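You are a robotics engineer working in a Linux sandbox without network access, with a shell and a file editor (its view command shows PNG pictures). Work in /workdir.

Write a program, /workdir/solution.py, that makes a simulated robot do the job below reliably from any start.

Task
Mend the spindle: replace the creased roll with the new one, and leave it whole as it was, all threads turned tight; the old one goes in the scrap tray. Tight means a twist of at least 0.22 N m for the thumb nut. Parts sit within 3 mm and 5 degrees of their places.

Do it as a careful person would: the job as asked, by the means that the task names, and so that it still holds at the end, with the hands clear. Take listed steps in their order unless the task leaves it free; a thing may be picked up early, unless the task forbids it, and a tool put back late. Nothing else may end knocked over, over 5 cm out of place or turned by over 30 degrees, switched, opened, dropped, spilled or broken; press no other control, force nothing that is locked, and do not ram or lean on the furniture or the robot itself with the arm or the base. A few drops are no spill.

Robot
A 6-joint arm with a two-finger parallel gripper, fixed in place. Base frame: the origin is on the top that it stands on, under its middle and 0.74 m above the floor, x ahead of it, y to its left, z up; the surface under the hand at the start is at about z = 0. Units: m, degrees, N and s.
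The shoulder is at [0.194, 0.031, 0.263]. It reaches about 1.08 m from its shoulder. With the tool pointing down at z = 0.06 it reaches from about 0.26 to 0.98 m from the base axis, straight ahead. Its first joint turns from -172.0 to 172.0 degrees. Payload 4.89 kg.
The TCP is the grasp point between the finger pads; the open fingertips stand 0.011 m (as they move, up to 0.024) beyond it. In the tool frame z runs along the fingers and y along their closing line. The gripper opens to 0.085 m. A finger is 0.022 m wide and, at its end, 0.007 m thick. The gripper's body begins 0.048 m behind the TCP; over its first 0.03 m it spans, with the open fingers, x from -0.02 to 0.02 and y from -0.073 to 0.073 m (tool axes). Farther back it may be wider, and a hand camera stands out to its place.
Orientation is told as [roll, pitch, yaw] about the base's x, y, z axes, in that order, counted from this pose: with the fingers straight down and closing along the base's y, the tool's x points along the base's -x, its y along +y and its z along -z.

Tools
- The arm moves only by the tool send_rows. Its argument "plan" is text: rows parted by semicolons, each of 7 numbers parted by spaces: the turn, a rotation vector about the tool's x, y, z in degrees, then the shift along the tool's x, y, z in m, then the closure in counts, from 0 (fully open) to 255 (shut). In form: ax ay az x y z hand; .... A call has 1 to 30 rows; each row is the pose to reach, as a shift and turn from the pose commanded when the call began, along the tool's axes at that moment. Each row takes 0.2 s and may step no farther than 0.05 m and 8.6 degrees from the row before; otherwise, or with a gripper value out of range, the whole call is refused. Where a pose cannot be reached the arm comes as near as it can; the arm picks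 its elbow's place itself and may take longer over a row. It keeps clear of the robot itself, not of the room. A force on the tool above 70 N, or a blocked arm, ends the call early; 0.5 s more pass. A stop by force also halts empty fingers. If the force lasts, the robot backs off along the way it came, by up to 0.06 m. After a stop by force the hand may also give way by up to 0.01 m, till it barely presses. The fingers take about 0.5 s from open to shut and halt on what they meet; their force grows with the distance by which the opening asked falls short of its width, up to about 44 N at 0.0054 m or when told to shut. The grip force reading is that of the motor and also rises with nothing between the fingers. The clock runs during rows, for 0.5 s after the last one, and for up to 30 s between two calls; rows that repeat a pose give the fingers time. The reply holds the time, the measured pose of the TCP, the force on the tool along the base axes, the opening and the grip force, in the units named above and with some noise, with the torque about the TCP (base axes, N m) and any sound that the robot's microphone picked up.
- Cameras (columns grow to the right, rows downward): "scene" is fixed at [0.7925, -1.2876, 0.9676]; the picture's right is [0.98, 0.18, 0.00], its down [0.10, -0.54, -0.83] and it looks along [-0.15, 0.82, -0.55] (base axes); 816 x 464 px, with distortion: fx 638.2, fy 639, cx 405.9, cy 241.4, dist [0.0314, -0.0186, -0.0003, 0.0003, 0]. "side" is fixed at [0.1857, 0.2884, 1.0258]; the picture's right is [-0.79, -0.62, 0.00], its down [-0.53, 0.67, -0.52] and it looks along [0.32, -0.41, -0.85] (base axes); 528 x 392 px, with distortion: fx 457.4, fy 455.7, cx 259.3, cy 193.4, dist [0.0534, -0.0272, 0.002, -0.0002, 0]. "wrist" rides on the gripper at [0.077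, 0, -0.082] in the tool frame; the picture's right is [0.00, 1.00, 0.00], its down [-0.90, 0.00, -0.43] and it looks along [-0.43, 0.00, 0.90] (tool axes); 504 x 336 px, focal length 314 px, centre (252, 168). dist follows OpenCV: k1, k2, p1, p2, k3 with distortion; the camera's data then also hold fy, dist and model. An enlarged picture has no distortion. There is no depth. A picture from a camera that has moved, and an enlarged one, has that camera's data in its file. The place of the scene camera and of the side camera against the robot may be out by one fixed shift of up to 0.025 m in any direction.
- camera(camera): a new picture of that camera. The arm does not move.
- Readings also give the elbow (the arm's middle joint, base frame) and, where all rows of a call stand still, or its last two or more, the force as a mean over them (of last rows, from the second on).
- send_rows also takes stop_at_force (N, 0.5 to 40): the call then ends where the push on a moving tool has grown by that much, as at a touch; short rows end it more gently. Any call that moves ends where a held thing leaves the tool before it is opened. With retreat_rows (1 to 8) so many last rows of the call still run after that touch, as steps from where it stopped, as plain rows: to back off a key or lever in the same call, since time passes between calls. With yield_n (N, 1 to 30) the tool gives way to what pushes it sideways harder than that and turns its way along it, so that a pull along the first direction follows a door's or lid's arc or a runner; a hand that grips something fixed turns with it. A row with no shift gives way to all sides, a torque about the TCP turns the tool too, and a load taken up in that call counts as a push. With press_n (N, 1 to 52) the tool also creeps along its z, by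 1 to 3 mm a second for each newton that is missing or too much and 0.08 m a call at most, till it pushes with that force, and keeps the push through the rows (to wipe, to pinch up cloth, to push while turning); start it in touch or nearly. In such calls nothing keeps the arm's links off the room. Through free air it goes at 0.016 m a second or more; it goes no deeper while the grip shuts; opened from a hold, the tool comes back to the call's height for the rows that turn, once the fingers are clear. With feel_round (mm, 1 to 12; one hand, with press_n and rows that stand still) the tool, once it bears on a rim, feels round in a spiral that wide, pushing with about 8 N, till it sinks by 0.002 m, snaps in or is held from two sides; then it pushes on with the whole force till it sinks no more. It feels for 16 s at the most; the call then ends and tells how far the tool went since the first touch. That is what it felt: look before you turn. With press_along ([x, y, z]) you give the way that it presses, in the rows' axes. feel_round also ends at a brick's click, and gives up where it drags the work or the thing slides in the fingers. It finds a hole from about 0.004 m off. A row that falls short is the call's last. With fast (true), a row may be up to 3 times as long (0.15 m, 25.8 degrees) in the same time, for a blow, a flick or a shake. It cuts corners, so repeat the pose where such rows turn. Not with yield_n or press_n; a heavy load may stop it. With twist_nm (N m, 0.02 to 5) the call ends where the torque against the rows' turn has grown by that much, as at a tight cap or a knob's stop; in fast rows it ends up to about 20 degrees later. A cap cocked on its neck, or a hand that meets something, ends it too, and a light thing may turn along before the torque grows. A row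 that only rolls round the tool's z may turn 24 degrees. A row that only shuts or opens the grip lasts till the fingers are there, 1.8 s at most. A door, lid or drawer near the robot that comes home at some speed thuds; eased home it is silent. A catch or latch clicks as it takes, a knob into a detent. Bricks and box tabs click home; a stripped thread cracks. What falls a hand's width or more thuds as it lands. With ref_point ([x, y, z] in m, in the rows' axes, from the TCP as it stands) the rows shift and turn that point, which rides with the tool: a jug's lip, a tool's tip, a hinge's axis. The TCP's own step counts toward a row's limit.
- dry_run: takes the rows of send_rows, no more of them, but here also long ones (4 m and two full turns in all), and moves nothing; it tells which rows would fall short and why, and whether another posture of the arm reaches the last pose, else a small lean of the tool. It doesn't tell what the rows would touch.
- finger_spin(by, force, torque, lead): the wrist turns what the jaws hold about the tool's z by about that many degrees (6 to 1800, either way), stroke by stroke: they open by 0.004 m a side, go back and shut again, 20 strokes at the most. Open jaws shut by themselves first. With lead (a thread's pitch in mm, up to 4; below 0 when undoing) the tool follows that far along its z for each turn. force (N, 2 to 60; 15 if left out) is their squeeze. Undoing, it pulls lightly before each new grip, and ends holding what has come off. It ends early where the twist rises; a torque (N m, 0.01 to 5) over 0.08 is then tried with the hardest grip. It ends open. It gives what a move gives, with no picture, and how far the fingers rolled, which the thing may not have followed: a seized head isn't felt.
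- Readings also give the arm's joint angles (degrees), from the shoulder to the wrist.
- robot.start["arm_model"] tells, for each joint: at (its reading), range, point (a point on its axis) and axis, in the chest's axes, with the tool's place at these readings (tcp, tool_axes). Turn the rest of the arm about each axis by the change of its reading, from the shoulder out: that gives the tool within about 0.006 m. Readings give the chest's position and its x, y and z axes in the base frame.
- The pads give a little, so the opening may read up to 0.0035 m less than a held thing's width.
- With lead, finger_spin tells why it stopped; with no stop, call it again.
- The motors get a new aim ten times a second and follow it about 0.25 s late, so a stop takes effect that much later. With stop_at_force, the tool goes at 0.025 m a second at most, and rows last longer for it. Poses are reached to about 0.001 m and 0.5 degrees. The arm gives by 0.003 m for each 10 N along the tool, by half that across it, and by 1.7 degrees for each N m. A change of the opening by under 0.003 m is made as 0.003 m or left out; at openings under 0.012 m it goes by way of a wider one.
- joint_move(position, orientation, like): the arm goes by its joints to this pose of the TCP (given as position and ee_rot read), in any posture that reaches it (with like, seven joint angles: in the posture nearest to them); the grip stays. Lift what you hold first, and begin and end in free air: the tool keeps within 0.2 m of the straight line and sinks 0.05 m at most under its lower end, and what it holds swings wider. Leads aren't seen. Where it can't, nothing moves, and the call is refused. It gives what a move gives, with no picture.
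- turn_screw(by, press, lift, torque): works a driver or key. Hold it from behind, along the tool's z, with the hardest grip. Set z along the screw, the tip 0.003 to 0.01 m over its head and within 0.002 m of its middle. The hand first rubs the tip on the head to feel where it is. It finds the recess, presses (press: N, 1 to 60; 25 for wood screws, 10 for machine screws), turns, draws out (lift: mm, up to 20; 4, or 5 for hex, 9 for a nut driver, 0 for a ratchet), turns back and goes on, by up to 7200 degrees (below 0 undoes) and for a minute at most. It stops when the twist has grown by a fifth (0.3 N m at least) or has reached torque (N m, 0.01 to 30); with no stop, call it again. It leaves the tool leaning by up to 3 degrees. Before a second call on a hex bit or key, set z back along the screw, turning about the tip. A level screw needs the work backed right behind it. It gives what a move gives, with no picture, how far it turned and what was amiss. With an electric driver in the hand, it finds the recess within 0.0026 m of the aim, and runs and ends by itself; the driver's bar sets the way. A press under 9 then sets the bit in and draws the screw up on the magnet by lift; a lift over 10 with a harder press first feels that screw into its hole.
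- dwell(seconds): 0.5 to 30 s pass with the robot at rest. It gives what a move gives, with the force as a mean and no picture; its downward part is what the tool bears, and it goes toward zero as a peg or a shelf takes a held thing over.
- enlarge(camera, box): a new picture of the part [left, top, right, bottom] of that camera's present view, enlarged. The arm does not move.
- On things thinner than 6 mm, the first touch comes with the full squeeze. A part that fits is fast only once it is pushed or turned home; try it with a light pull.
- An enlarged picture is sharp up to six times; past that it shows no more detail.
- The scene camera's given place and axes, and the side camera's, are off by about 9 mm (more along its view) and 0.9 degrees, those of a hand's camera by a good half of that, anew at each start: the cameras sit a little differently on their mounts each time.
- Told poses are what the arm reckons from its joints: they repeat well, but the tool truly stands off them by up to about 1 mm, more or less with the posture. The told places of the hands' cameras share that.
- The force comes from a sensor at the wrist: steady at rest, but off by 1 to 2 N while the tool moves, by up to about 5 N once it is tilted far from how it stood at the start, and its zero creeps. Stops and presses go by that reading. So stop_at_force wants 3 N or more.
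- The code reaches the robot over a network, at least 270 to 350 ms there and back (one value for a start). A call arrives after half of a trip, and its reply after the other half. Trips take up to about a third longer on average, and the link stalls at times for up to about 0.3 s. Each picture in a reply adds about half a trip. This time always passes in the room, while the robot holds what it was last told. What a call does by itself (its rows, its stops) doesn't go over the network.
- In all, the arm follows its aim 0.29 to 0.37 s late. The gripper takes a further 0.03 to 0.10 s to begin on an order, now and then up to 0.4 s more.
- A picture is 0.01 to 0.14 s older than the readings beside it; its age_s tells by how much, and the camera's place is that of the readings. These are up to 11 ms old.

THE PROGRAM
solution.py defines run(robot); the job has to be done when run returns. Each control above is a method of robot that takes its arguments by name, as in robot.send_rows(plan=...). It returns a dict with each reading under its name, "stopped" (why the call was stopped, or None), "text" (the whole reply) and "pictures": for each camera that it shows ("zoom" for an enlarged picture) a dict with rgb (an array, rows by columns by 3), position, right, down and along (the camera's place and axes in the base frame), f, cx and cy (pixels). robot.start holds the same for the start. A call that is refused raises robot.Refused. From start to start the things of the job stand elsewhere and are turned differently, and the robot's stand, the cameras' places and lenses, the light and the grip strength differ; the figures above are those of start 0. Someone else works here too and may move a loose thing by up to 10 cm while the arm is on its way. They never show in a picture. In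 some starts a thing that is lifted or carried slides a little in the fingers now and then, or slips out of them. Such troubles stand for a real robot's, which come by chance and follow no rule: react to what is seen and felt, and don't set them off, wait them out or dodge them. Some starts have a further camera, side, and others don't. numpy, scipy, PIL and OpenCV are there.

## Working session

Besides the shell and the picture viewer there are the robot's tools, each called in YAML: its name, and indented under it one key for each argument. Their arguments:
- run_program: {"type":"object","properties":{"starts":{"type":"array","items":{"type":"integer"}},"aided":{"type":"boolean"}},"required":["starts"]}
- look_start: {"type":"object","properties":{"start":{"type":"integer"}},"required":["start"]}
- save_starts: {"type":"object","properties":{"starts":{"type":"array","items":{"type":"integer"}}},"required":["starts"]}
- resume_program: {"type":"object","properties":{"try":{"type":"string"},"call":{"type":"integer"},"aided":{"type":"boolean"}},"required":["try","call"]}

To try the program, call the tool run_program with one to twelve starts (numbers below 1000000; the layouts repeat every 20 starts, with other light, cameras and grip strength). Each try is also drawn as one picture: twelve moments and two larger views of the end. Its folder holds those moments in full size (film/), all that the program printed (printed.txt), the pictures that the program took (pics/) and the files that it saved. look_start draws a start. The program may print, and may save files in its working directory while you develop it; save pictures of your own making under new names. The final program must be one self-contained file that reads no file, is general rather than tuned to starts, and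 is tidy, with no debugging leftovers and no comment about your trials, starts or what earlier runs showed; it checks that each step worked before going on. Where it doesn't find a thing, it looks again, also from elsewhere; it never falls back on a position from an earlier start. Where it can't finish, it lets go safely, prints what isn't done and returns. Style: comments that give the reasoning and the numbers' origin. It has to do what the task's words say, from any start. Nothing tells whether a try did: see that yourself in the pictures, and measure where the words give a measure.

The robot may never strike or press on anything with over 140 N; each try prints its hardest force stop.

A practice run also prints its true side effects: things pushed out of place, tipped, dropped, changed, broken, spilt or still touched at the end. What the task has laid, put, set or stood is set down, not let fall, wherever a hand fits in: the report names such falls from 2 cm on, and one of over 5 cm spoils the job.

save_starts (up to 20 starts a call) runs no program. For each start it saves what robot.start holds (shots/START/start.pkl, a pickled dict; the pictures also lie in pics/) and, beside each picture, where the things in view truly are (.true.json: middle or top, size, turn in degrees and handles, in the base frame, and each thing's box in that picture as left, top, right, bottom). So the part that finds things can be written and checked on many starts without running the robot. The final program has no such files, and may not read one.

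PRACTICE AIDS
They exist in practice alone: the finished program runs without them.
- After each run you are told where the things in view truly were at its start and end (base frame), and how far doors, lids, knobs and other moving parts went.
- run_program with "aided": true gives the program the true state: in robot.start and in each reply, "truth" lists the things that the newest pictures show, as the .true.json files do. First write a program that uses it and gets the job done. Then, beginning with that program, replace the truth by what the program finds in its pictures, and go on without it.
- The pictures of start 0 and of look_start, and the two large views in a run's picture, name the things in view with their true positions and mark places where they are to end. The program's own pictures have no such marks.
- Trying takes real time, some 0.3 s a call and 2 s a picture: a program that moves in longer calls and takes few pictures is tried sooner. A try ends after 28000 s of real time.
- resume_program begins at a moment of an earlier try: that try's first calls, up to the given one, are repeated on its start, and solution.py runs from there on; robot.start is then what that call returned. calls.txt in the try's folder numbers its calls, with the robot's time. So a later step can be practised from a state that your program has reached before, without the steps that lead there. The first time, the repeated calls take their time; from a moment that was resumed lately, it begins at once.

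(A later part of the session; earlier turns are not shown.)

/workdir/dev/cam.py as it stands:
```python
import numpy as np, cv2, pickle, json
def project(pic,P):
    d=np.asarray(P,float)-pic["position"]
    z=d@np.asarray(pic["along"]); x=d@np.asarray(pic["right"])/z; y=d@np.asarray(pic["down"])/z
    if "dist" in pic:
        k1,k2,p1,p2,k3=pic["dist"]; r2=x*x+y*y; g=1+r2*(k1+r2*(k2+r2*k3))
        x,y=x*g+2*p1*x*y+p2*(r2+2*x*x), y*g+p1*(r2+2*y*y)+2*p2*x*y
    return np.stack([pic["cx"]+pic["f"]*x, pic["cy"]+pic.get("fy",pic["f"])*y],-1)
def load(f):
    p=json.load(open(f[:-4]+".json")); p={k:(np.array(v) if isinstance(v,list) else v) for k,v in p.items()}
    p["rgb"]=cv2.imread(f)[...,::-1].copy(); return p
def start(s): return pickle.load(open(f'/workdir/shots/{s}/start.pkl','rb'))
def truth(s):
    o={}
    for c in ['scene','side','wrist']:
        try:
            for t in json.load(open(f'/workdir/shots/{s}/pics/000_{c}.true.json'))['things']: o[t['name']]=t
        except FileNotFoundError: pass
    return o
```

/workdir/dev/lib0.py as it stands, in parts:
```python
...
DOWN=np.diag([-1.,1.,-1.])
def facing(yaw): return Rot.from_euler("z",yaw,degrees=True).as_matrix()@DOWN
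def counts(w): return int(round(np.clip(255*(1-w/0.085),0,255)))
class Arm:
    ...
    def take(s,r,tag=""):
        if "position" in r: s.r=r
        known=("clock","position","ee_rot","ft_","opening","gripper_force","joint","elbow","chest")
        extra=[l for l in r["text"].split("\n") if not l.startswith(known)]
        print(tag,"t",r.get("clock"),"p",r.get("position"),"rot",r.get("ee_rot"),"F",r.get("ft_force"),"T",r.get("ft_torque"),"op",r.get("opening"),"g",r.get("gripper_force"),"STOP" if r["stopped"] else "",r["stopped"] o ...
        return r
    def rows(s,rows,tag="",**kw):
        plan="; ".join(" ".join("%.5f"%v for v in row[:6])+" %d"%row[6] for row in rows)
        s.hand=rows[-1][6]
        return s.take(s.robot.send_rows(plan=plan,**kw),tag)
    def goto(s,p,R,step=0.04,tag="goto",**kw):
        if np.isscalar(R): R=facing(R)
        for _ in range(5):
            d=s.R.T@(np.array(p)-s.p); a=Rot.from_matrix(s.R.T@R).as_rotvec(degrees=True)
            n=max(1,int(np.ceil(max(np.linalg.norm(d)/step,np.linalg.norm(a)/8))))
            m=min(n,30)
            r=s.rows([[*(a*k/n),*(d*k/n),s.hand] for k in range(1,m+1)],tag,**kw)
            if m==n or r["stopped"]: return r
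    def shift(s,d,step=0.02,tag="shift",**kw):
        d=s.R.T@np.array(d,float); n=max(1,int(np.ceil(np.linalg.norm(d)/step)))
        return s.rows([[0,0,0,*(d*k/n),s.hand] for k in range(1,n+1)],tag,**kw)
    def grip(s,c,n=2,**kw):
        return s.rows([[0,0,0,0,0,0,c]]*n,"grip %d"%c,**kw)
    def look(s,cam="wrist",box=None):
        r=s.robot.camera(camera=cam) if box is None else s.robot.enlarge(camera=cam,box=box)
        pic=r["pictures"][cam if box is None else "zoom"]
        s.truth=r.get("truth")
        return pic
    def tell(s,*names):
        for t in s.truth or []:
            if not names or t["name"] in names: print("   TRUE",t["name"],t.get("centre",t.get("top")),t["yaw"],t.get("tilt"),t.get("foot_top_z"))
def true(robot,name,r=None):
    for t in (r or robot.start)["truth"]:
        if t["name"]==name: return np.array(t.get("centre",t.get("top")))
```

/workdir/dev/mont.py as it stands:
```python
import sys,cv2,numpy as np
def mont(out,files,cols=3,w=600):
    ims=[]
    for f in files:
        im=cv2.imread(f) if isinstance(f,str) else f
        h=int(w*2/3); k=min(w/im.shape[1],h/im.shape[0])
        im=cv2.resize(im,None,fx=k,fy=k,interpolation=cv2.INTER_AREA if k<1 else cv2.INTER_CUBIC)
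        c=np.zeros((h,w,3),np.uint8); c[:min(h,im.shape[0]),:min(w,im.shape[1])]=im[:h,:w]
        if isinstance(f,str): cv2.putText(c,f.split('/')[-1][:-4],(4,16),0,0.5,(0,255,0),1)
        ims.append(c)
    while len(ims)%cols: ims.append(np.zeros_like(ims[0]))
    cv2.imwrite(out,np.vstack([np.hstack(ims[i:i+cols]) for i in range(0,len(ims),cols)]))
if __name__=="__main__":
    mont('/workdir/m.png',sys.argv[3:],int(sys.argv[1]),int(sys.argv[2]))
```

View /workdir/m.png

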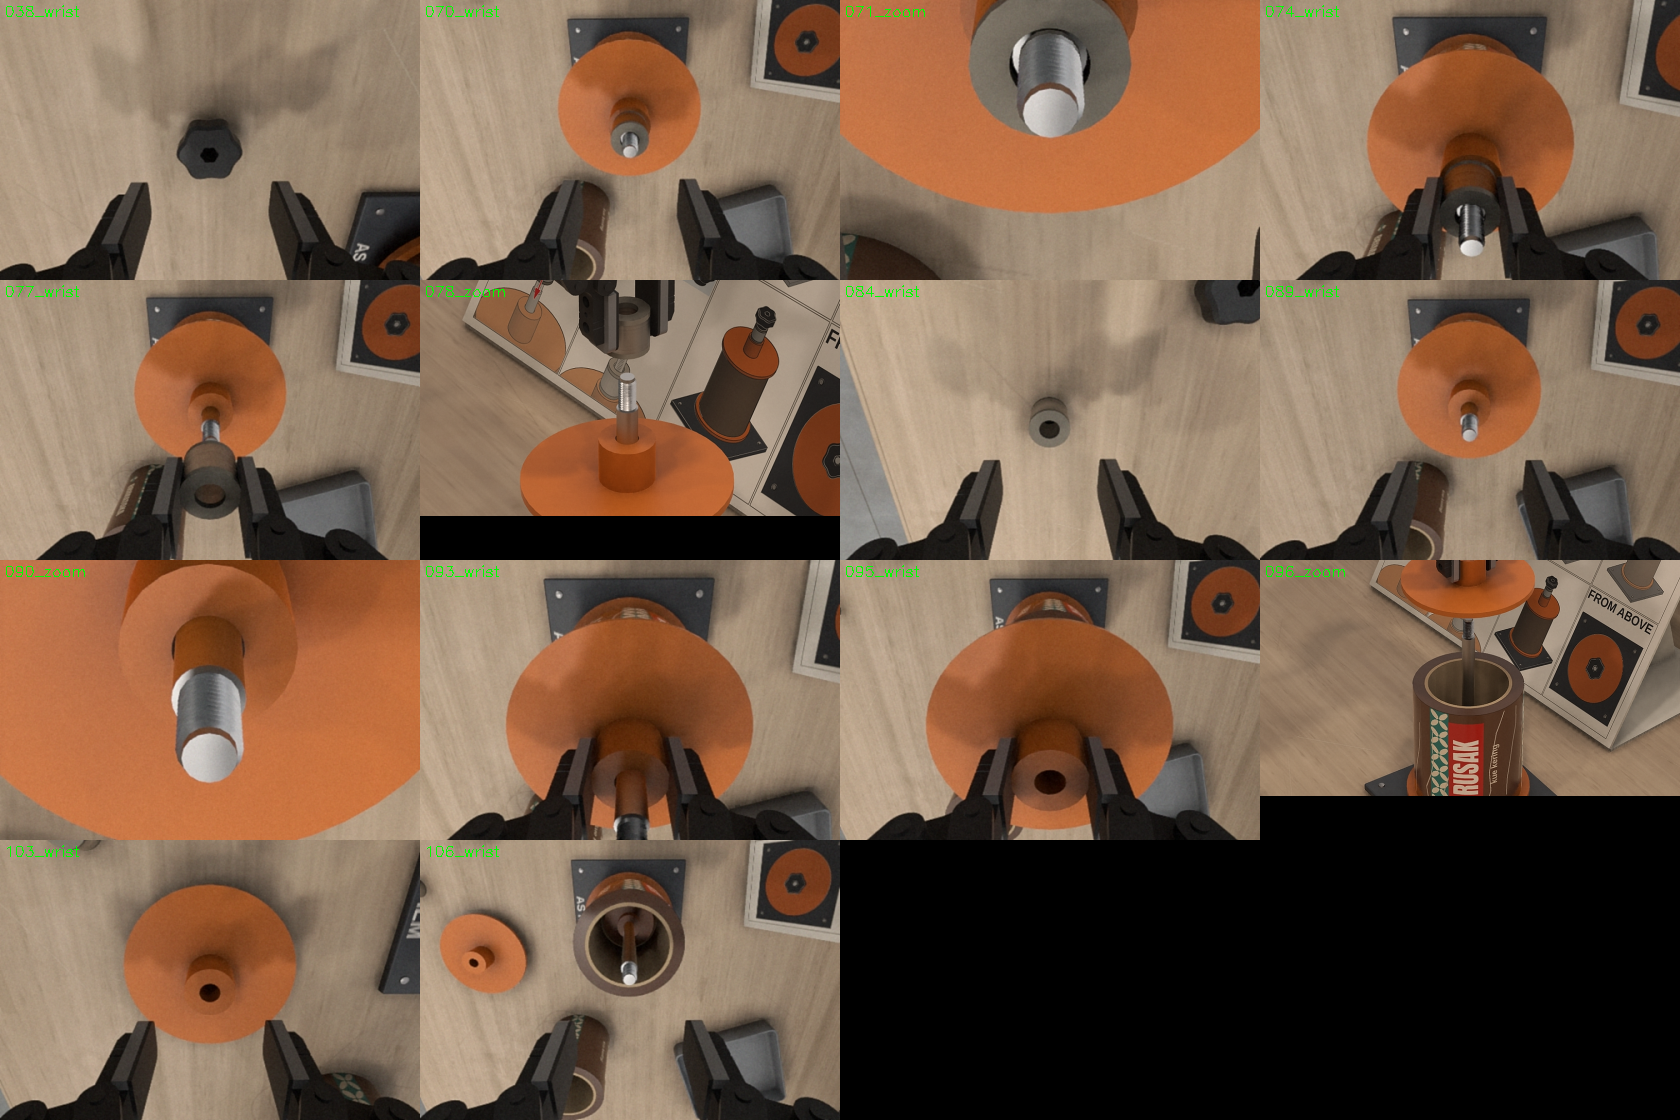

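```bash
cd /workdir; python3 - <<'EOF'
s=open('dev/lib0.py').read()
s=s.replace('''def facing(yaw): return Rot.from_euler("z",yaw,degrees=True).as_matrix()@DOWN''','''def facing(yaw,lean=0): return Rot.from_euler("xyz",[0,-lean,yaw],degrees=True).as_matrix()@DOWN''')
s=s.replace('''        print(tag,''','''        extra=[l for l in extra if not l.startswith(("stopped","mean force"))]
        if tag!="goto" or r["stopped"]: print(tag,''').replace('''r["stopped"] or "",extra''','''(r["stopped"] or "")[:60],extra''')
open('dev/lib0.py','w').write(s)
EOF
cat > dev/e4.py <<'EOF'
def uv(u,v): return np.array([(u+v)*0.70711,(v-u)*0.70711])
def run(robot):
    a=Arm(robot,105)
    c=np.array([0.5586,-0.1485])
    a.grip(255)
    a.goto([*c,0.255],-45)
    a.shift([0,0,-0.02],step=0.002,stop_at_force=3,tag="rod top")
    a.shift([0,0,0.02])
    a.grip(counts(0.028))
    g=c+uv(0,0.045)
    a.goto([*g,0.25],-45)
    a.goto([*g,0.15],-45,step=0.005,stop_at_force=3,tag="upright")
    a.look("scene",[344,200,444,320])
    a.goto([*g,0.26],-45)
    g=c+uv(-0.006,0.045)
    R=facing(-45,35)
    a.grip(counts(0.034))
    a.goto([*g,0.26],R); a.goto([*g,0.26],R)
    a.look()
    a.goto([*g,0.148],R,step=0.005,stop_at_force=3,tag="lean")
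    a.look(); a.look("scene",[344,200,444,320]); a.look("side",[200,110,320,230])
    a.grip(255)
    a.look(); a.tell("creased roll")
    a.shift([0,0,0.04],step=0.005,stop_at_force=15)
    a.take(robot.dwell(seconds=1),"dwell")
    a.look(); a.tell("creased roll","lower flange")
    a.shift([0,0,0.17],step=0.02)
    a.take(robot.dwell(seconds=1),"dwell")
    a.look(); a.look("scene",[334,170,454,350]); a.tell("creased roll","lower flange")
EOF
cat dev/lib0.py dev/e4.py > solution.py; tail -1 runs/005_start0/calls.txt
```

```text
90 350.4 s camera
```

resume_program:
  try: "runs/005_start0"
  call: 89
  aided: true

```text
start 0: the program ran to its end; ended at 390 s after 26 calls; force stops 0; side effects: film creased is still touched; picture: runs/006_start0/film.png
truly, at the start (base frame, m): lower flange middle [0.559, -0.148, 0.041], turned -45.0 degrees; new roll middle [0.65, -0.363, 0.06], turned 77.0 degrees; upper flange middle [0.559, -0.148, 0.153], turned -45.0 degrees; brake sleeve middle [0.559, -0.148, 0.188], turned -45.0 degrees; thumb nut middle [0.559, -0.148, 0.212], turned -45.0 degrees; creased roll middle [0.559, -0.148, 0.085], turned -45.0 degrees; film scrap top [0.885, -0.216, 0.004], turned -26.0 degrees
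truly, at the end (base frame, m): lower flange middle [0.559, -0.149, 0.041], turned -45.0 degrees; new roll middle [0.65, -0.363, 0.06], turned 77.0 degrees; upper flange middle [0.446, -0.333, 0.024], turned -45.0 degrees; brake sleeve middle [0.325, -0.325, 0.012], turned -46.0 degrees; thumb nut middle [0.34, -0.198, 0.012], turned -43.0 degrees; creased roll middle [0.56, -0.147, 0.295], turned -45.0 degrees; film scrap top [0.885, -0.216, 0.004], turned -26.0 degrees; film spindle leaflet middle [0.583, 0.167, 0.133], turned -39.0 degrees
grip 255 t 350.6 p [0.5586, -0.1487, 0.3108] rot [0.1, 0.4, -44.8] F [0.0, -0.5, 0.1] T [0.06, -0.02, 0.02] op 0.0 g 32.7   
rod top t 354.9 p [0.5587, -0.1488, 0.2403] rot [-0.2, 0.0, -44.8] F [0.2, 0.5, 0.4] T [-0.06, 0.03, 0.04] op 0.0 g 32.2 STOP stopped in row 10: the force on the tool changed by as much  
shift t 356.0 p [0.5584, -0.1486, 0.2604] rot [-0.2, -0.2, -45.2] F [-0.4, 0.2, -0.3] T [-0.02, -0.07, -0.01] op 0.0 g 32.9   
grip 171 t 357.6 p [0.5584, -0.1486, 0.2605] rot [-0.2, -0.2, -45.3] F [-0.2, -0.2, -0.3] T [0.04, -0.03, 0.0] op 0.028 g 0.0   
upright t 362.5 p [0.5908, -0.1163, 0.1951] rot [0.0, 0.2, -44.9] F [0.8, 0.4, 0.2] T [-0.04, 0.08, 0.02] op 0.028 g 0.0 STOP stopped in row 13: the force on the tool changed by as much  
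grip 153 t 365.9 p [0.5901, -0.1169, 0.2597] rot [0.2, -0.5, -44.8] F [0.0, 0.0, -0.5] T [0.01, 0.01, 0.0] op 0.0339 g 0.0   
lean t 375.5 p [0.5864, -0.1124, 0.1487] rot [-0.2, -35.1, -44.7] F [-0.7, 0.5, 1.2] T [0.02, 0.0, 0.02] op 0.0339 g 0.0   
grip 255 t 378.8 p [0.5864, -0.1124, 0.1489] rot [0.1, -35.1, -44.9] F [-1.0, 1.0, 1.6] T [0.12, -0.08, 0.0] op 0.0168 g 43.9   
   TRUE creased roll [0.56, -0.148, 0.085] -45.0 1 [0.025, 0.146]
shift t 381.8 p [0.5867, -0.1119, 0.188] rot [0.1, -35.0, -45.0] F [-0.2, 0.6, -3.4] T [0.11, -0.08, -0.05] op 0.0168 g 43.8   
dwell t 383.7 p [0.5868, -0.112, 0.188] rot [0.2, -35.0, -45.0] F [-0.3, 0.9, -3.5] T [0.08, -0.08, -0.06] op 0.0168 g 43.6   
   TRUE lower flange [0.559, -0.149, 0.041] -45.0 0 [0.02, 0.061]
   TRUE creased roll [0.56, -0.148, 0.125] -45.0 1 [0.064, 0.186]
shift t 387.0 p [0.5862, -0.1111, 0.3581] rot [0.1, -35.3, -45.0] F [-0.8, 1.3, -3.2] T [0.05, -0.13, -0.06] op 0.0168 g 44.0   
dwell t 388.8 p [0.5862, -0.1112, 0.3581] rot [0.1, -35.3, -45.0] F [-1.0, 0.9, -3.6] T [0.06, -0.17, -0.02] op 0.0168 g 43.8   
   TRUE lower flange [0.559, -0.149, 0.041] -45.0 0 [0.02, 0.061]
   TRUE creased roll [0.56, -0.147, 0.295] -45.0 1 [0.234, 0.356]
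```

```bash
cd /workdir; python3 dev/mont.py 4 420 $(ls runs/006_start0/pics/*.png | tail -n 9); cat runs/006_start0/calls.txt | tail -3
```

```text
113 388.8 s dwell
114 389.2 s camera
115 389.6 s enlarge
```

View /workdir/m.png

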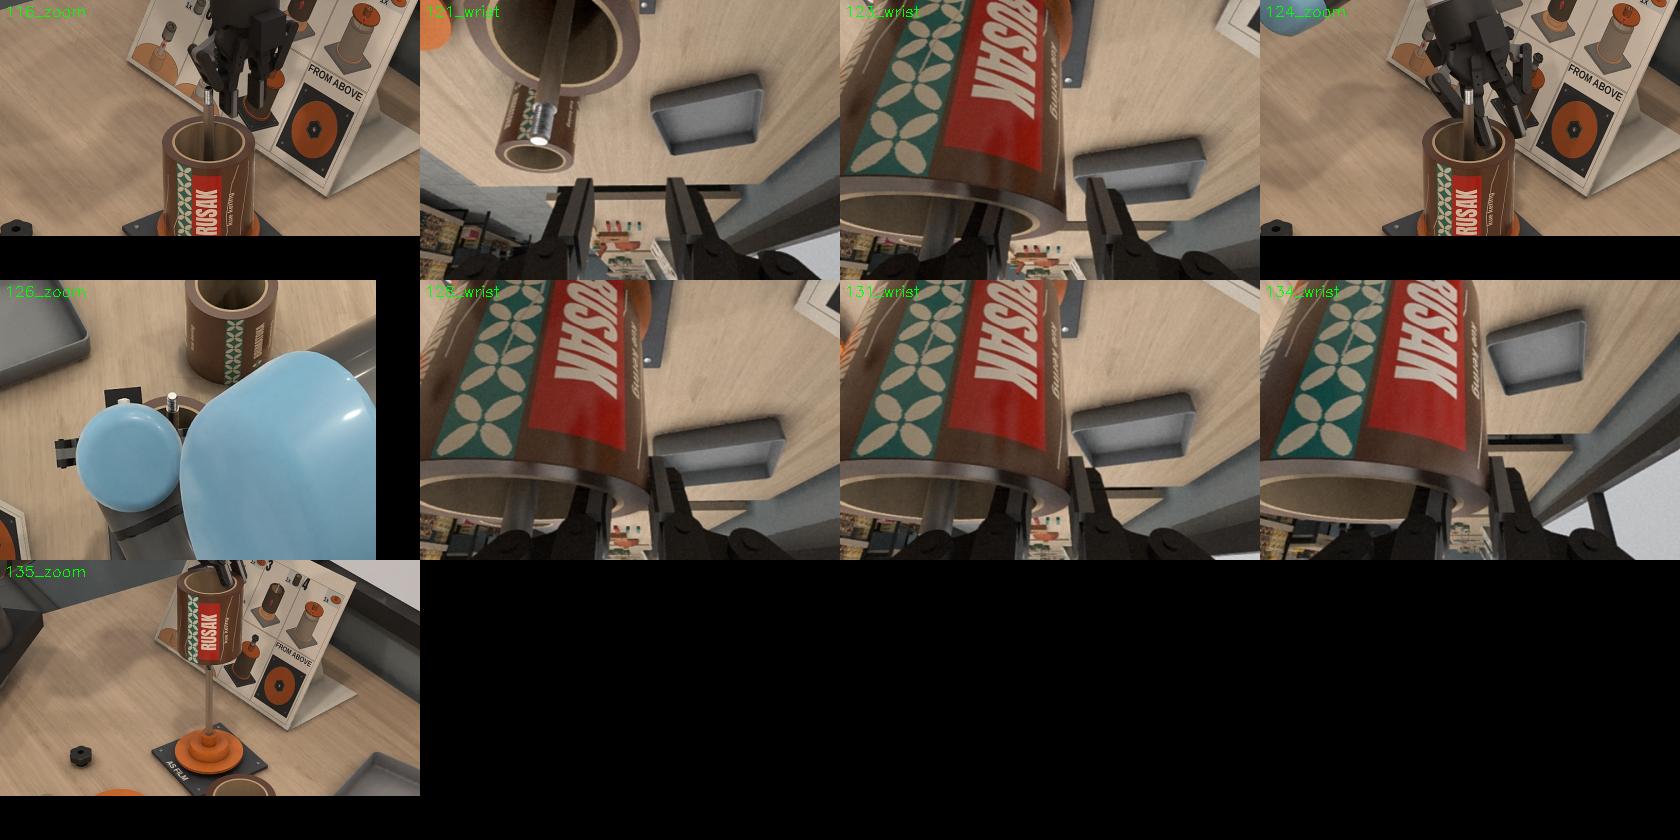

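```bash
cd /workdir; cat > dev/e5.py <<'EOF'
def uv(u,v): return np.array([(u+v)*0.70711,(v-u)*0.70711])
def run(robot):
    a=Arm(robot,255)
    c=np.array([0.5586,-0.1485]); off=uv(-0.006,0.045); R=facing(-45,35)
    T=np.array([0.885,-0.216]); N=np.array([0.650,-0.363])
    a.goto([*(T+off),0.358],R,step=0.025)
    a.goto([*(T+off),0.14],R,step=0.025)
    a.shift([0,0,-0.02],step=0.002,stop_at_force=6,tag="tray")
    a.grip(counts(0.034))
    a.shift([0,0,0.06]); a.look(); a.tell("creased roll")
    a.goto([*(T+off),0.30],R)
    a.goto([*c,0.30],-45); a.look(); a.look(box=[172,20,332,130])
    a.goto([*N,0.30],-45); a.look()
    a.goto([*N,0.20],-45); a.look()
    a.goto([*(N+off),0.2],R)
    a.goto([*(N+off),0.123],R,step=0.005,stop_at_force=3,tag="lean")
    a.grip(255); a.look(); a.tell("new roll")
    a.goto([*(N+off),0.355],R,step=0.025)
    a.goto([*(c+off),0.355],R,step=0.025); a.goto([*(c+off),0.355],R,tag="over")
    a.look(); a.tell("new roll")
    a.goto([*(c+off),0.175],R,step=0.005,stop_at_force=5,tag="down")
    a.look(); a.tell("new roll")
    a.goto([*(c+off),0.14],R,step=0.002,stop_at_force=8,tag="seat")
    a.look(); a.tell("new roll")
    a.grip(counts(0.034))
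    a.shift([0,0,0.12],step=0.005,stop_at_force=5); a.look(); a.tell("new roll")
    a.goto([*c,0.30],-45); a.look()
EOF
cat dev/lib0.py dev/e5.py > solution.py
```

```text
(no output)
```

resume_program:
  try: "runs/006_start0"
  call: 113
  aided: true

```text
start 0: the program ran to its end; ended at 453 s after 32 calls; force stops 0; side effects: none; picture: runs/007_start0/film.png
truly, at the start (base frame, m): lower flange middle [0.559, -0.148, 0.041], turned -45.0 degrees; new roll middle [0.65, -0.363, 0.06], turned 77.0 degrees; upper flange middle [0.559, -0.148, 0.153], turned -45.0 degrees; brake sleeve middle [0.559, -0.148, 0.188], turned -45.0 degrees; thumb nut middle [0.559, -0.148, 0.212], turned -45.0 degrees; creased roll middle [0.559, -0.148, 0.085], turned -45.0 degrees; film scrap top [0.885, -0.216, 0.004], turned -26.0 degrees
truly, at the end (base frame, m): lower flange middle [0.559, -0.148, 0.041], turned -45.0 degrees; new roll middle [0.56, -0.147, 0.085], turned 78.0 degrees; upper flange middle [0.446, -0.333, 0.024], turned -45.0 degrees; brake sleeve middle [0.325, -0.325, 0.012], turned -46.0 degrees; thumb nut middle [0.34, -0.198, 0.012], turned -43.0 degrees; creased roll middle [0.886, -0.216, 0.064], turned -45.0 degrees; film scrap top [0.885, -0.215, 0.004], turned -26.0 degrees; film spindle leaflet middle [0.583, 0.167, 0.133], turned -39.0 degrees; scrap tray middle [0.885, -0.215, 0.018], turned -26.0 degrees
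tray t 398.3 p [0.9128, -0.1808, 0.128] rot [-0.1, -35.1, -44.9] F [-1.1, 0.7, -1.1] T [0.11, -0.12, 0.01] op 0.0168 g 43.6 STOP stopped in row 10: the force on the tool changed by as much  
grip 153 t 399.9 p [0.9128, -0.1808, 0.128] rot [-0.1, -35.1, -44.9] F [-0.6, 0.2, 1.2] T [0.05, 0.03, 0.02] op 0.0339 g 0.0   
shift t 401.4 p [0.9131, -0.1807, 0.1879] rot [-0.1, -35.1, -44.9] F [-0.6, 0.9, 1.1] T [-0.04, 0.02, -0.05] op 0.0339 g 0.1   
   TRUE creased roll [0.886, -0.216, 0.064] -45.0 0 [0.004, 0.124]
lean t 418.4 p [0.678, -0.3275, 0.1226] rot [0.2, -34.9, -45.0] F [-0.7, 0.4, 1.4] T [0.04, 0.03, 0.0] op 0.0339 g 0.2   
grip 255 t 419.9 p [0.678, -0.3274, 0.1228] rot [0.2, -35.2, -45.0] F [0.4, 0.2, 1.3] T [0.08, -0.12, -0.04] op 0.0165 g 44.2   
   TRUE new roll [0.652, -0.362, 0.06] 78.0 0 [0.0, 0.121]
over t 427.5 p [0.5855, -0.113, 0.3553] rot [0.0, -35.2, -44.9] F [0.0, 0.7, -2.5] T [0.17, 0.01, -0.06] op 0.0165 g 43.9   
   TRUE new roll [0.56, -0.148, 0.293] 78.0 1 [0.232, 0.354]
down t 434.9 p [0.5864, -0.1115, 0.2099] rot [-0.1, -35.0, -44.8] F [-0.4, 1.0, -3.0] T [0.1, -0.07, -0.04] op 0.0165 g 43.6   
down t 437.4 p [0.5866, -0.1124, 0.1749] rot [-0.1, -35.0, -44.8] F [-0.6, 0.7, -3.1] T [0.12, -0.09, -0.01] op 0.0165 g 43.5   
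   TRUE new roll [0.56, -0.147, 0.112] 78.0 1 [0.052, 0.173]
seat t 442.2 p [0.5859, -0.1126, 0.1476] rot [0.1, -35.0, -45.0] F [-0.5, 0.3, -1.1] T [0.08, -0.05, -0.03] op 0.0165 g 43.5 STOP stopped in row 17: the force on the tool changed by as much  
   TRUE new roll [0.56, -0.147, 0.085] 78.0 0 [0.025, 0.146]
grip 153 t 444.2 p [0.586, -0.1126, 0.1476] rot [0.1, -34.9, -45.5] F [-0.2, 0.9, 1.6] T [-0.02, 0.09, -0.04] op 0.0339 g 0.1   
shift t 450.0 p [0.5859, -0.1126, 0.2674] rot [0.1, -34.9, -45.5] F [-0.8, 0.7, 0.3] T [-0.07, -0.04, -0.02] op 0.0339 g 0.0   
   TRUE new roll [0.56, -0.147, 0.085] 78.0 0 [0.025, 0.145]
```

```bash
cd /workdir; python3 dev/mont.py 4 420 $(ls runs/007_start0/pics/*.png | tail -n 11); cat runs/007_start0/calls.txt | tail -2
```

```text
144 452.5 s send_rows
145 452.9 s camera
```

View /workdir/m.png

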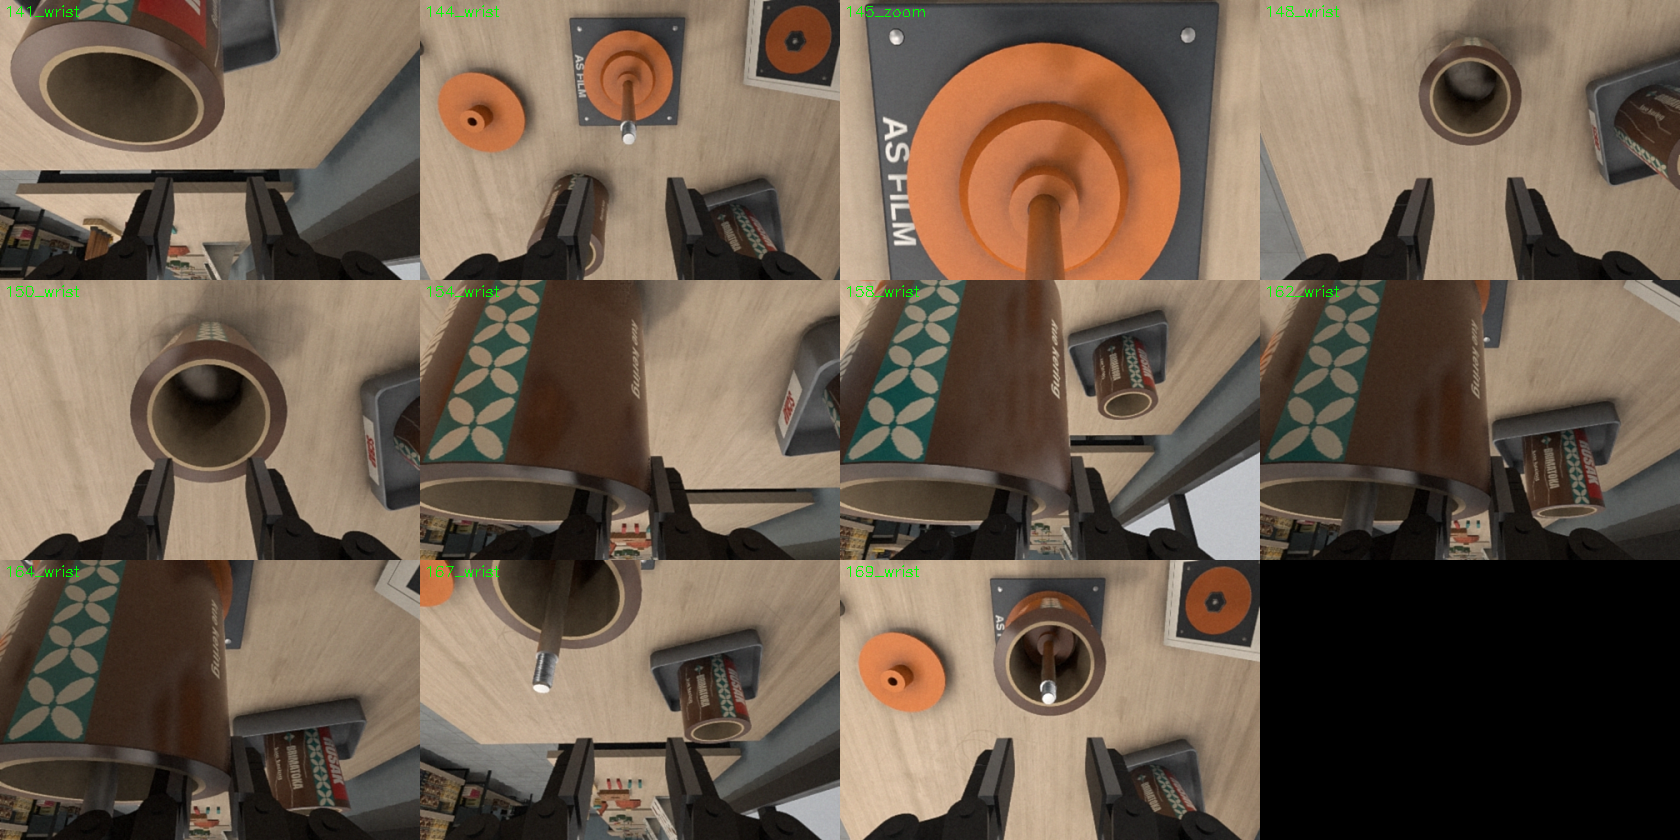

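```bash
cd /workdir; cat > dev/e6.py <<'EOF'
def uv(u,v): return np.array([(u+v)*0.70711,(v-u)*0.70711])
def run(robot):
    a=Arm(robot,153)
    c=np.array([0.5586,-0.1485])
    def exact(p,yaw=-45):
        a.goto(p,yaw); a.goto(p,yaw)
    for name,P,zg,foot,seat,w in (("upper flange",[0.4462,-0.3332],0.0505,0.0505,0.129,0.05),("brake sleeve",[0.3254,-0.325],0.0305,0.0305,0.176,0.045),("thumb nut",[0.340,-0.1984],0.030,0.030,0.2,0.057)):
        a.grip(counts(w))
        a.goto([*P,0.29],-45); exact([*P,0.08]); a.goto([*P,zg],-45,step=0.005,stop_at_force=4,tag="at "+name)
        a.grip(255)
        a.goto([*P,0.226+foot],-45,step=0.025); exact([*c,0.222+foot])
        a.look(); a.tell(name)
        a.shift([0,0,-(0.222-seat)-0.003],step=0.004,stop_at_force=5,tag="down")
        a.look("scene",[344,220,444,320]); a.tell(name,"new roll")
        if name=="thumb nut": break
        a.grip(counts(w))
        a.goto([*c,0.29],-45)
    r=a.take(robot.finger_spin(by=720,force=20,lead=1.5,torque=0.3),"spin"); print(r["text"])
    a.look("scene",[364,220,424,280]); a.tell("thumb nut")
    for i in range(4):
        r=a.take(robot.finger_spin(by=1080,force=20,lead=1.5,torque=0.3),"spin")
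        a.look("scene",[364,220,424,280]); a.tell("thumb nut")
        if r["stopped"]: print(r["text"]); break
EOF
cat dev/lib0.py dev/e6.py > solution.py
```

```text
(no output)
```

resume_program:
  try: "runs/007_start0"
  call: 144
  aided: true

```text
start 0: the program ran to its end; ended at 696 s after 46 calls; force stops 0; side effects: none; picture: runs/008_start0/film.png
truly, at the start (base frame, m): lower flange middle [0.559, -0.148, 0.041], turned -45.0 degrees; new roll middle [0.65, -0.363, 0.06], turned 77.0 degrees; upper flange middle [0.559, -0.148, 0.153], turned -45.0 degrees; brake sleeve middle [0.559, -0.148, 0.188], turned -45.0 degrees; thumb nut middle [0.559, -0.148, 0.212], turned -45.0 degrees; creased roll middle [0.559, -0.148, 0.085], turned -45.0 degrees; film scrap top [0.885, -0.216, 0.004], turned -26.0 degrees
truly, at the end (base frame, m): lower flange middle [0.559, -0.148, 0.041], turned -45.0 degrees; new roll middle [0.56, -0.148, 0.085], turned 79.0 degrees; upper flange middle [0.405, -0.291, 0.024], turned -44.0 degrees; brake sleeve middle [0.559, -0.149, 0.073], turned -46.0 degrees; thumb nut middle [0.559, -0.148, 0.212], turned -44.0 degrees; creased roll middle [0.887, -0.224, 0.064], turned -35.0 degrees; film scrap top [0.884, -0.216, 0.004], turned -26.0 degrees; film spindle leaflet middle [0.583, 0.167, 0.133], turned -39.0 degrees; scrap tray middle [0.884, -0.216, 0.018], turned -26.0 degrees
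ot [0.0, 0.1, -44.8] F [0.4, 0.8, -0.1] T [-0.11, 0.06, 0.05] op 0.0451 g 0.0   ['heard: thud']
grip 84 t 505.2 p [0.5578, -0.1482, 0.2907] rot [0.0, -0.3, -45.1] F [0.6, 0.1, -0.1] T [-0.01, 0.08, 0.01] op 0.0571 g 0.1   
at thumb nut t 513.9 p [0.34, -0.1991, 0.0307] rot [0.0, 0.1, -45.3] F [0.4, 0.3, 0.0] T [-0.03, 0.07, 0.05] op 0.0571 g 0.1   
grip 255 t 515.5 p [0.3399, -0.199, 0.0307] rot [0.0, 0.1, -45.3] F [0.2, 0.4, 0.2] T [-0.04, 0.02, 0.04] op 0.0389 g 43.6   
   TRUE thumb nut [0.558, -0.148, 0.234] -43.0 0 [0.222, 0.246]
down t 524.3 p [0.5589, -0.149, 0.2398] rot [0.0, 0.0, -45.3] F [0.7, 0.3, 0.5] T [0.0, 0.11, 0.04] op 0.0389 g 43.8 STOP stopped in row 6: the force on the tool changed by as much a 
   TRUE new roll [0.56, -0.148, 0.085] 79.0 0 [0.025, 0.145]
   TRUE thumb nut [0.559, -0.148, 0.221] -43.0 0 [0.209, 0.233]
spin t 578.5 p [0.5585, -0.1483, 0.2367] rot [-0.1, 0.7, -45.3] F [0.7, 0.4, -0.6] T [-0.05, 0.1, 0.04] op 0.0577 g 0.0   ['fingers rolled: 720.0', 'strokes: 6']
clock: 578.5
position: [0.5585, -0.1483, 0.2367]
ee_rot: [-0.1, 0.7, -45.3]
ft_force: [0.7, 0.4, -0.6]
mean force: [0.56, 0.58, -0.59]
ft_torque: [-0.05, 0.1, 0.04]
opening: 0.0577
gripper_force: 0.0
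joint angles: [-31.5, 9.4, 0.0, 111.7, 120.4, 89.9, 13.7]
elbow: [0.1231, -0.0301, 0.6818]
chest position: [-0.0001, 0.0001, 0.2631]
chest axes: [[1.0, 0.0, 0.0], [0.0, 1.0, 0.0], [0.0, 0.0, 1.0]]
fingers rolled: 720.0
strokes: 6
   TRUE thumb nut [0.559, -0.148, 0.218] -43.0 0 [0.206, 0.23]
spin t 646.5 p [0.5586, -0.1481, 0.2326] rot [-0.6, -0.6, 174.8] F [0.2, 0.3, -0.1] T [-0.04, 0.03, 0.04] op 0.0577 g 0.0   ['fingers rolled: 1040.0', 'strokes: 7']
   TRUE thumb nut [0.559, -0.148, 0.214] -1.0 0 [0.202, 0.226]
spin t 695.0 p [0.5585, -0.1486, 0.2317] rot [0.7, 0.8, -11.6] F [0.5, 0.4, 0.2] T [-0.05, 0.07, 0.04] op 0.0577 g 0.0 STOP the twist at the wrist rose to the torque asked for ['fingers rolled: 424.0', 'strokes: 5']
   TRUE thumb nut [0.559, -0.148, 0.212] -44.0 0 [0.2, 0.224]
clock: 695.0
position: [0.5585, -0.1486, 0.2317]
ee_rot: [0.7, 0.8, -11.6]
ft_force: [0.5, 0.4, 0.2]
mean force: [0.47, 0.17, 0.07]
ft_torque: [-0.05, 0.07, 0.04]
opening: 0.0577
gripper_force: 0.0
joint angles: [-31.7, 9.9, 0.0, 111.9, 120.8, 89.6, -20.1]
elbow: [0.126, -0.0321, 0.6819]
chest position: [-0.0001, 0.0001, 0.2631]
chest axes: [[1.0, 0.0, 0.0], [0.0, 1.0, 0.0], [0.0, 0.0, 1.0]]
fingers rolled: 424.0
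strokes: 5
stopped: the twist at the wrist rose to the torque asked for
```

```bash
cd /workdir; head -16 runs/008_start0/printed.txt | cut -c1-200; python3 dev/mont.py 4 420 $(ls runs/008_start0/pics/*.png | tail -n 9 | head -8); sed -n 145,162p runs/008_start0/calls.txt | tr '\n' ';'
```

```text
grip 105 t 453.7 p [0.5589, -0.1491, 0.305] rot [0.1, 0.1, -44.9] F [0.4, 0.8, -0.1] T [-0.1, 0.05, 0.02] op 0.0504 g 0.1   
at upper flange t 461.4 p [0.4464, -0.3335, 0.0509] rot [-0.1, -0.1, -45.4] F [0.1, 0.5, 0.4] T [-0.06, 0.02, 0.04] op 0.0504 g 0.0   
grip 255 t 463.2 p [0.4464, -0.3335, 0.051] rot [-0.1, -0.1, -45.4] F [-0.2, 0.5, 0.5] T [-0.06, -0.03, 0.03] op 0.0 g 35.3   
   TRUE upper flange [0.41, -0.287, 0.024] -44.0 0 [0.0, 0.047]
down t 473.1 p [0.559, -0.1486, 0.2402] rot [0.3, -0.1, -44.9] F [0.2, 0.1, 0.9] T [-0.01, 0.04, 0.05] op 0.0 g 35.4 STOP stopped in row 11: the force on the tool changed by as much  
   TRUE new roll [0.56, -0.148, 0.085] 79.0 0 [0.025, 0.145]
   TRUE upper flange [0.41, -0.287, 0.024] -44.0 0 [0.0, 0.047]
grip 105 t 475.3 p [0.559, -0.1485, 0.2404] rot [0.3, -0.1, -44.9] F [-0.2, 0.4, 0.2] T [-0.06, -0.02, 0.03] op 0.0504 g 0.1   
grip 120 t 478.3 p [0.5584, -0.1487, 0.29] rot [-0.1, 0.2, -44.9] F [0.1, 0.5, -0.2] T [-0.06, 0.01, 0.02] op 0.0451 g 0.1   
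at brake sleeve t 487.3 p [0.3257, -0.3241, 0.0314] rot [0.2, -0.2, -44.9] F [-0.4, -0.4, 1.5] T [0.04, -0.01, 0.03] op 0.0451 g 0.1   
grip 255 t 488.9 p [0.3257, -0.3241, 0.0309] rot [0.2, -0.2, -44.9] F [-0.3, 0.5, 0.2] T [-0.04, -0.01, 0.03] op 0.026 g 43.7   
   TRUE brake sleeve [0.559, -0.149, 0.234] -45.0 0 [0.222, 0.246]
down t 499.9 p [0.5591, -0.1491, 0.2029] rot [0.0, 0.1, -44.8] F [0.1, 0.9, -0.9] T [-0.14, 0.02, 0.05] op 0.026 g 43.5   
   TRUE new roll [0.56, -0.148, 0.085] 79.0 0 [0.025, 0.145]
   TRUE brake sleeve [0.559, -0.149, 0.184] -45.0 0 [0.172, 0.196]
grip 120 t 502.0 p [0.5591, -0.1491, 0.203] rot [0.0, 0.1, -44.8] F [0.4, 0.8, -0.1] T [-0.11, 0.06, 0.05] op 0.0451 g 0.0   ['heard: thud']
145 453.7 s send_rows;146 455.9 s send_rows;147 458.1 s send_rows;148 459.2 s send_rows;149 461.4 s send_rows;150 463.2 s send_rows;151 466.1 s send_rows;152 468.3 s send_rows;153 469.6 s send_rows;154 469.9 s camera;155 473.1 s send_rows;156 473.4 s enlarge;157 475.3 s send_rows;158 476.7 s send_rows;159 478.3 s send_rows;160 480.9 s send_rows;161 483.1 s send_rows;162 484.3 s send_rows;
```

View /workdir/m.png

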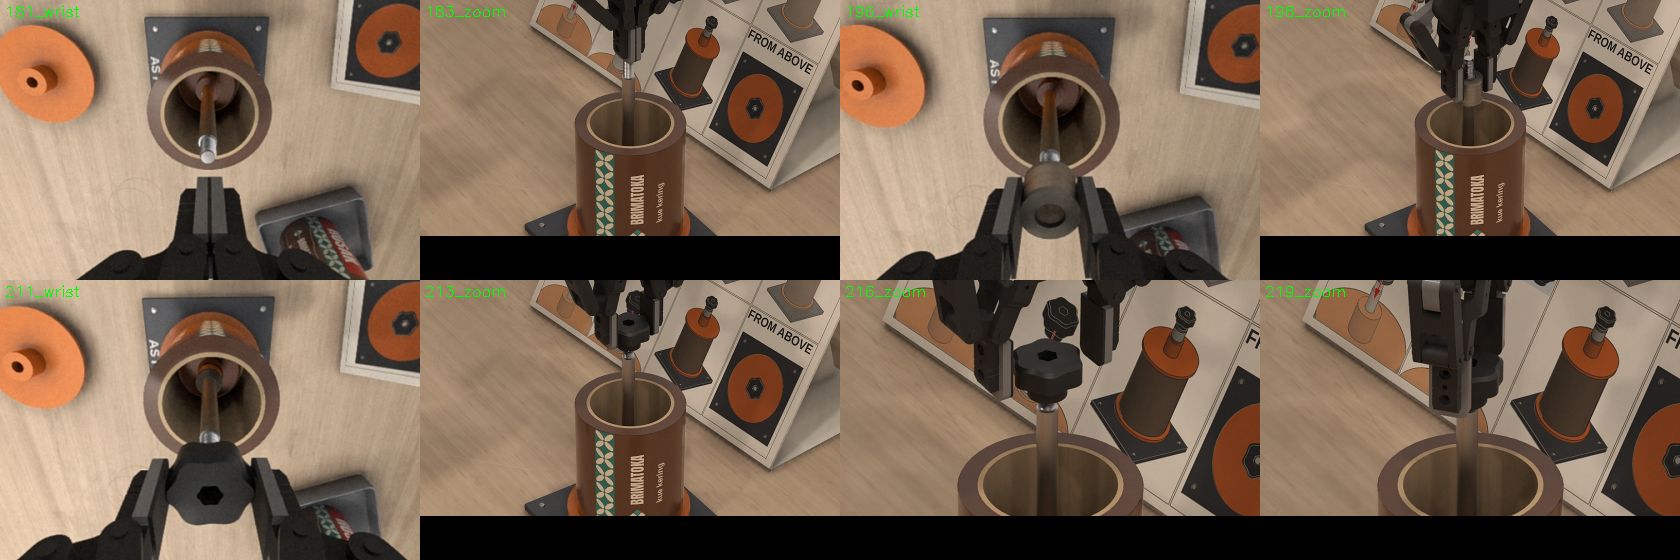

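```bash
cd /workdir; cat > dev/e7.py <<'EOF'
def run(robot):
    a=Arm(robot,84)
    def tz(): 
        return np.mean([robot.dwell(seconds=0.5)["ft_torque"][2] for _ in range(3)])
    print("free",tz())
    a.grip(255); print("gripped",tz())
    for i in range(14):
        r=a.rows([[0,0,1.0,0,0,0,255],[0,0,2.0,0,0,0,255],[0,0,2.0,0,0,0,255]],"t")
        if i%2: a.look("scene",[364,220,424,280]); a.tell("thumb nut")
        if "crack" in r["text"]: break
EOF
cat dev/lib0.py dev/e7.py > solution.py; tail -2 runs/008_start0/calls.txt
python3 - <<'EOF'
import sys; sys.path.insert(0,'dev')
from cam import *
for s in range(0,20,1):
    d=start(s); T=truth(s); pic=d['pictures']['scene']
    def col(name,dz):
        b=[t for t in json.load(open(f'shots/{s}/pics/000_scene.true.json'))['things'] if t['name']==name][0]['box']
        return np.median(pic['rgb'][b[1]+(b[3]-b[1])//3:b[3]-(b[3]-b[1])//4,b[0]+3:b[0]+(b[2]-b[0])//3].reshape(-1,3),0)
    def at(P):
        u,v=project(pic,P).astype(int); return np.median(pic['rgb'][v-3:v+4,u-3:u+4].reshape(-1,3),0)
    c=np.array(T['thumb nut']['centre'])*[1,1,0]; yaw=np.radians(T['thumb nut']['yaw'])
    w=at(c+0.2*np.array([np.sin(yaw),-np.cos(yaw),0])-0.1*np.array([np.cos(yaw),np.sin(yaw),0]))
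    o=col('upper flange',0); t=at(T['film scrap']['top'])
    print(s,w,np.round(o/w,2),np.round(t/w,2),d['pictures']['wrist']['f'],d['pictures']['wrist']['rgb'].shape[:2],'dist' in d['pictures']['wrist'])
EOF
```

```text
189 695.0 s finger_spin
190 695.3 s enlarge
0 [170. 141. 112.] [1.12 0.72 0.46] [0.68 0.79 0.96] 313.5 (336, 504) False
1 [152. 140. 119.] [1.2  0.74 0.39] [0.7  0.82 0.99] 313.5 (336, 504) False
2 [175. 160. 138.] [1.14 0.74 0.47] [0.7  0.81 0.99] 313.5 (336, 504) False
3 [141. 124. 105.] [1.17 0.76 0.49] [0.8  0.94 1.14] 313.5 (336, 504) False
4 [178. 155. 135.] [1.12 0.72 0.42] [0.7  0.81 0.97] 313.5 (336, 504) False
5 [190. 174. 151.] [1.04 0.65 0.34] [0.73 0.85 1.02] 313.5 (336, 504) False
6 [197. 169. 139.] [1.09 0.69 0.38] [0.62 0.72 0.87] 313.5 (336, 504) False
7 [156. 139. 119.] [1.04 0.68 0.46] [0.67 0.76 0.9 ] 313.5 (336, 504) False
8 [173. 150. 125.] [1.13 0.71 0.38] [0.68 0.8  0.96] 313.5 (336, 504) False
9 [158. 140. 119.] [1.11 0.69 0.37] [0.72 0.82 0.99] 313.5 (336, 504) False
10 [171. 150. 126.] [1.12 0.71 0.37] [0.68 0.79 0.94] 313.5 (336, 504) False
11 [174. 151. 125.] [1.11 0.69 0.34] [0.7  0.8  0.96] 313.5 (336, 504) False
12 [203. 184. 161.] [1.09 0.73 0.45] [0.72 0.83 0.96] 313.5 (336, 504) False
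13 [176. 158. 138.] [1.17 0.72 0.36] [0.73 0.84 1.03] 313.5 (336, 504) False
14 [152. 138. 115.] [1.12 0.7  0.36] [0.75 0.88 1.06] 313.5 (336, 504) False
15 [176. 159. 135.] [1.05 0.64 0.33] [0.7  0.8  0.96] 313.5 (336, 504) False
16 [172. 151. 126.] [1.09 0.69 0.4 ] [0.66 0.76 0.91] 313.5 (336, 504) False
17 [172. 155. 131.] [1.12 0.72 0.4 ] [0.67 0.78 0.94] 313.5 (336, 504) False
18 [195. 179. 160.] [1.1  0.7  0.39] [0.73 0.84 1.01] 313.5 (336, 504) False
19 [159. 143. 124.] [1.08 0.66 0.32] [0.72 0.83 0.99] 313.5 (336, 504) False
```

resume_program:
  try: "runs/008_start0"
  call: 189
  aided: true

```text
start 0: the program ran to its end; ended at 731 s after 28 calls; force stops 0; side effects: film knob is still touched; picture: runs/009_start0/film.png
truly, at the start (base frame, m): lower flange middle [0.559, -0.148, 0.041], turned -45.0 degrees; new roll middle [0.65, -0.363, 0.06], turned 77.0 degrees; upper flange middle [0.559, -0.148, 0.153], turned -45.0 degrees; brake sleeve middle [0.559, -0.148, 0.188], turned -45.0 degrees; thumb nut middle [0.559, -0.148, 0.212], turned -45.0 degrees; creased roll middle [0.559, -0.148, 0.085], turned -45.0 degrees; film scrap top [0.885, -0.216, 0.004], turned -26.0 degrees
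truly, at the end (base frame, m): lower flange middle [0.559, -0.148, 0.041], turned -45.0 degrees; new roll middle [0.56, -0.148, 0.085], turned 79.0 degrees; upper flange middle [0.405, -0.291, 0.024], turned -44.0 degrees; brake sleeve middle [0.559, -0.149, 0.073], turned -46.0 degrees; thumb nut middle [0.559, -0.148, 0.212], turned -39.0 degrees; creased roll middle [0.887, -0.224, 0.064], turned -35.0 degrees; film spindle leaflet middle [0.583, 0.167, 0.133], turned -39.0 degrees; scrap tray middle [0.884, -0.216, 0.018], turned -26.0 degrees
free 0.043333333333333335
grip 255 t 700.6 p [0.5589, -0.1488, 0.2323] rot [0.4, 1.1, -16.5] F [0.3, 0.8, -0.1] T [-0.12, 0.05, 0.01] op 0.0381 g 43.0   
gripped -0.04666666666666667
t t 706.3 p [0.5589, -0.1488, 0.2323] rot [0.3, 1.2, -18.0] F [0.4, 0.2, -0.1] T [-0.06, 0.09, 0.32] op 0.0381 g 43.3   
t t 707.9 p [0.5589, -0.1488, 0.2323] rot [0.3, 1.2, -20.0] F [0.1, 0.5, 0.0] T [-0.09, 0.05, 0.31] op 0.0381 g 43.2   
   TRUE thumb nut [0.559, -0.148, 0.212] -37.0 0 [0.2, 0.224]
t t 710.0 p [0.5588, -0.1488, 0.2323] rot [0.3, 1.2, -21.9] F [0.3, 0.3, -0.1] T [-0.07, 0.06, 0.33] op 0.0381 g 43.1   
t t 711.6 p [0.5589, -0.1488, 0.2323] rot [0.2, 1.1, -23.5] F [0.6, 0.1, -0.3] T [-0.08, 0.06, 0.52] op 0.0375 g 42.5   
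   TRUE thumb nut [0.559, -0.148, 0.212] -39.0 0 [0.2, 0.224]
t t 713.7 p [0.559, -0.1489, 0.2323] rot [0.1, 1.1, -25.2] F [0.1, -0.1, -0.1] T [-0.08, 0.02, 0.77] op 0.0375 g 42.9   
t t 715.2 p [0.559, -0.1489, 0.2322] rot [0.1, 1.1, -26.9] F [-0.7, -0.2, 0.2] T [-0.09, -0.08, 0.94] op 0.0381 g 43.1   
   TRUE thumb nut [0.559, -0.148, 0.212] -39.0 0 [0.2, 0.224]
t t 717.3 p [0.5591, -0.149, 0.2322] rot [0.1, 1.1, -29.0] F [0.0, -0.4, 0.3] T [-0.05, 0.01, 0.93] op 0.0384 g 43.7   
t t 718.9 p [0.5592, -0.149, 0.2322] rot [0.0, 1.1, -31.2] F [-0.1, -0.3, 0.3] T [-0.06, 0.02, 0.78] op 0.0384 g 43.9   
   TRUE thumb nut [0.559, -0.148, 0.212] -39.0 0 [0.2, 0.224]
t t 721.0 p [0.5592, -0.1491, 0.2321] rot [0.0, 1.0, -33.3] F [0.1, -0.2, -0.3] T [-0.06, 0.04, 0.72] op 0.0389 g 44.0   
t t 722.6 p [0.5592, -0.1491, 0.2321] rot [0.0, 1.0, -35.6] F [0.0, -0.3, 0.5] T [-0.05, 0.04, 0.66] op 0.0389 g 44.3   
   TRUE thumb nut [0.559, -0.148, 0.212] -39.0 0 [0.2, 0.224]
t t 724.7 p [0.5592, -0.1492, 0.2321] rot [0.0, 1.0, -37.5] F [-0.1, 0.0, 0.0] T [-0.07, 0.01, 0.59] op 0.0389 g 43.7   
t t 726.3 p [0.5592, -0.1492, 0.2321] rot [0.0, 1.0, -39.6] F [-0.5, 0.0, -0.5] T [-0.06, -0.03, 0.53] op 0.0389 g 43.7   
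   TRUE thumb nut [0.559, -0.148, 0.212] -39.0 0 [0.2, 0.224]
t t 728.6 p [0.5592, -0.1492, 0.2321] rot [-0.1, 1.0, -41.5] F [0.3, 0.5, 0.0] T [-0.12, 0.07, 0.48] op 0.0389 g 43.9   
t t 730.1 p [0.559, -0.149, 0.2321] rot [-0.1, 1.0, -43.8] F [-0.1, 0.4, 0.0] T [-0.11, 0.04, 0.41] op 0.0389 g 44.0   
   TRUE thumb nut [0.559, -0.148, 0.212] -39.0 0 [0.2, 0.224]
```

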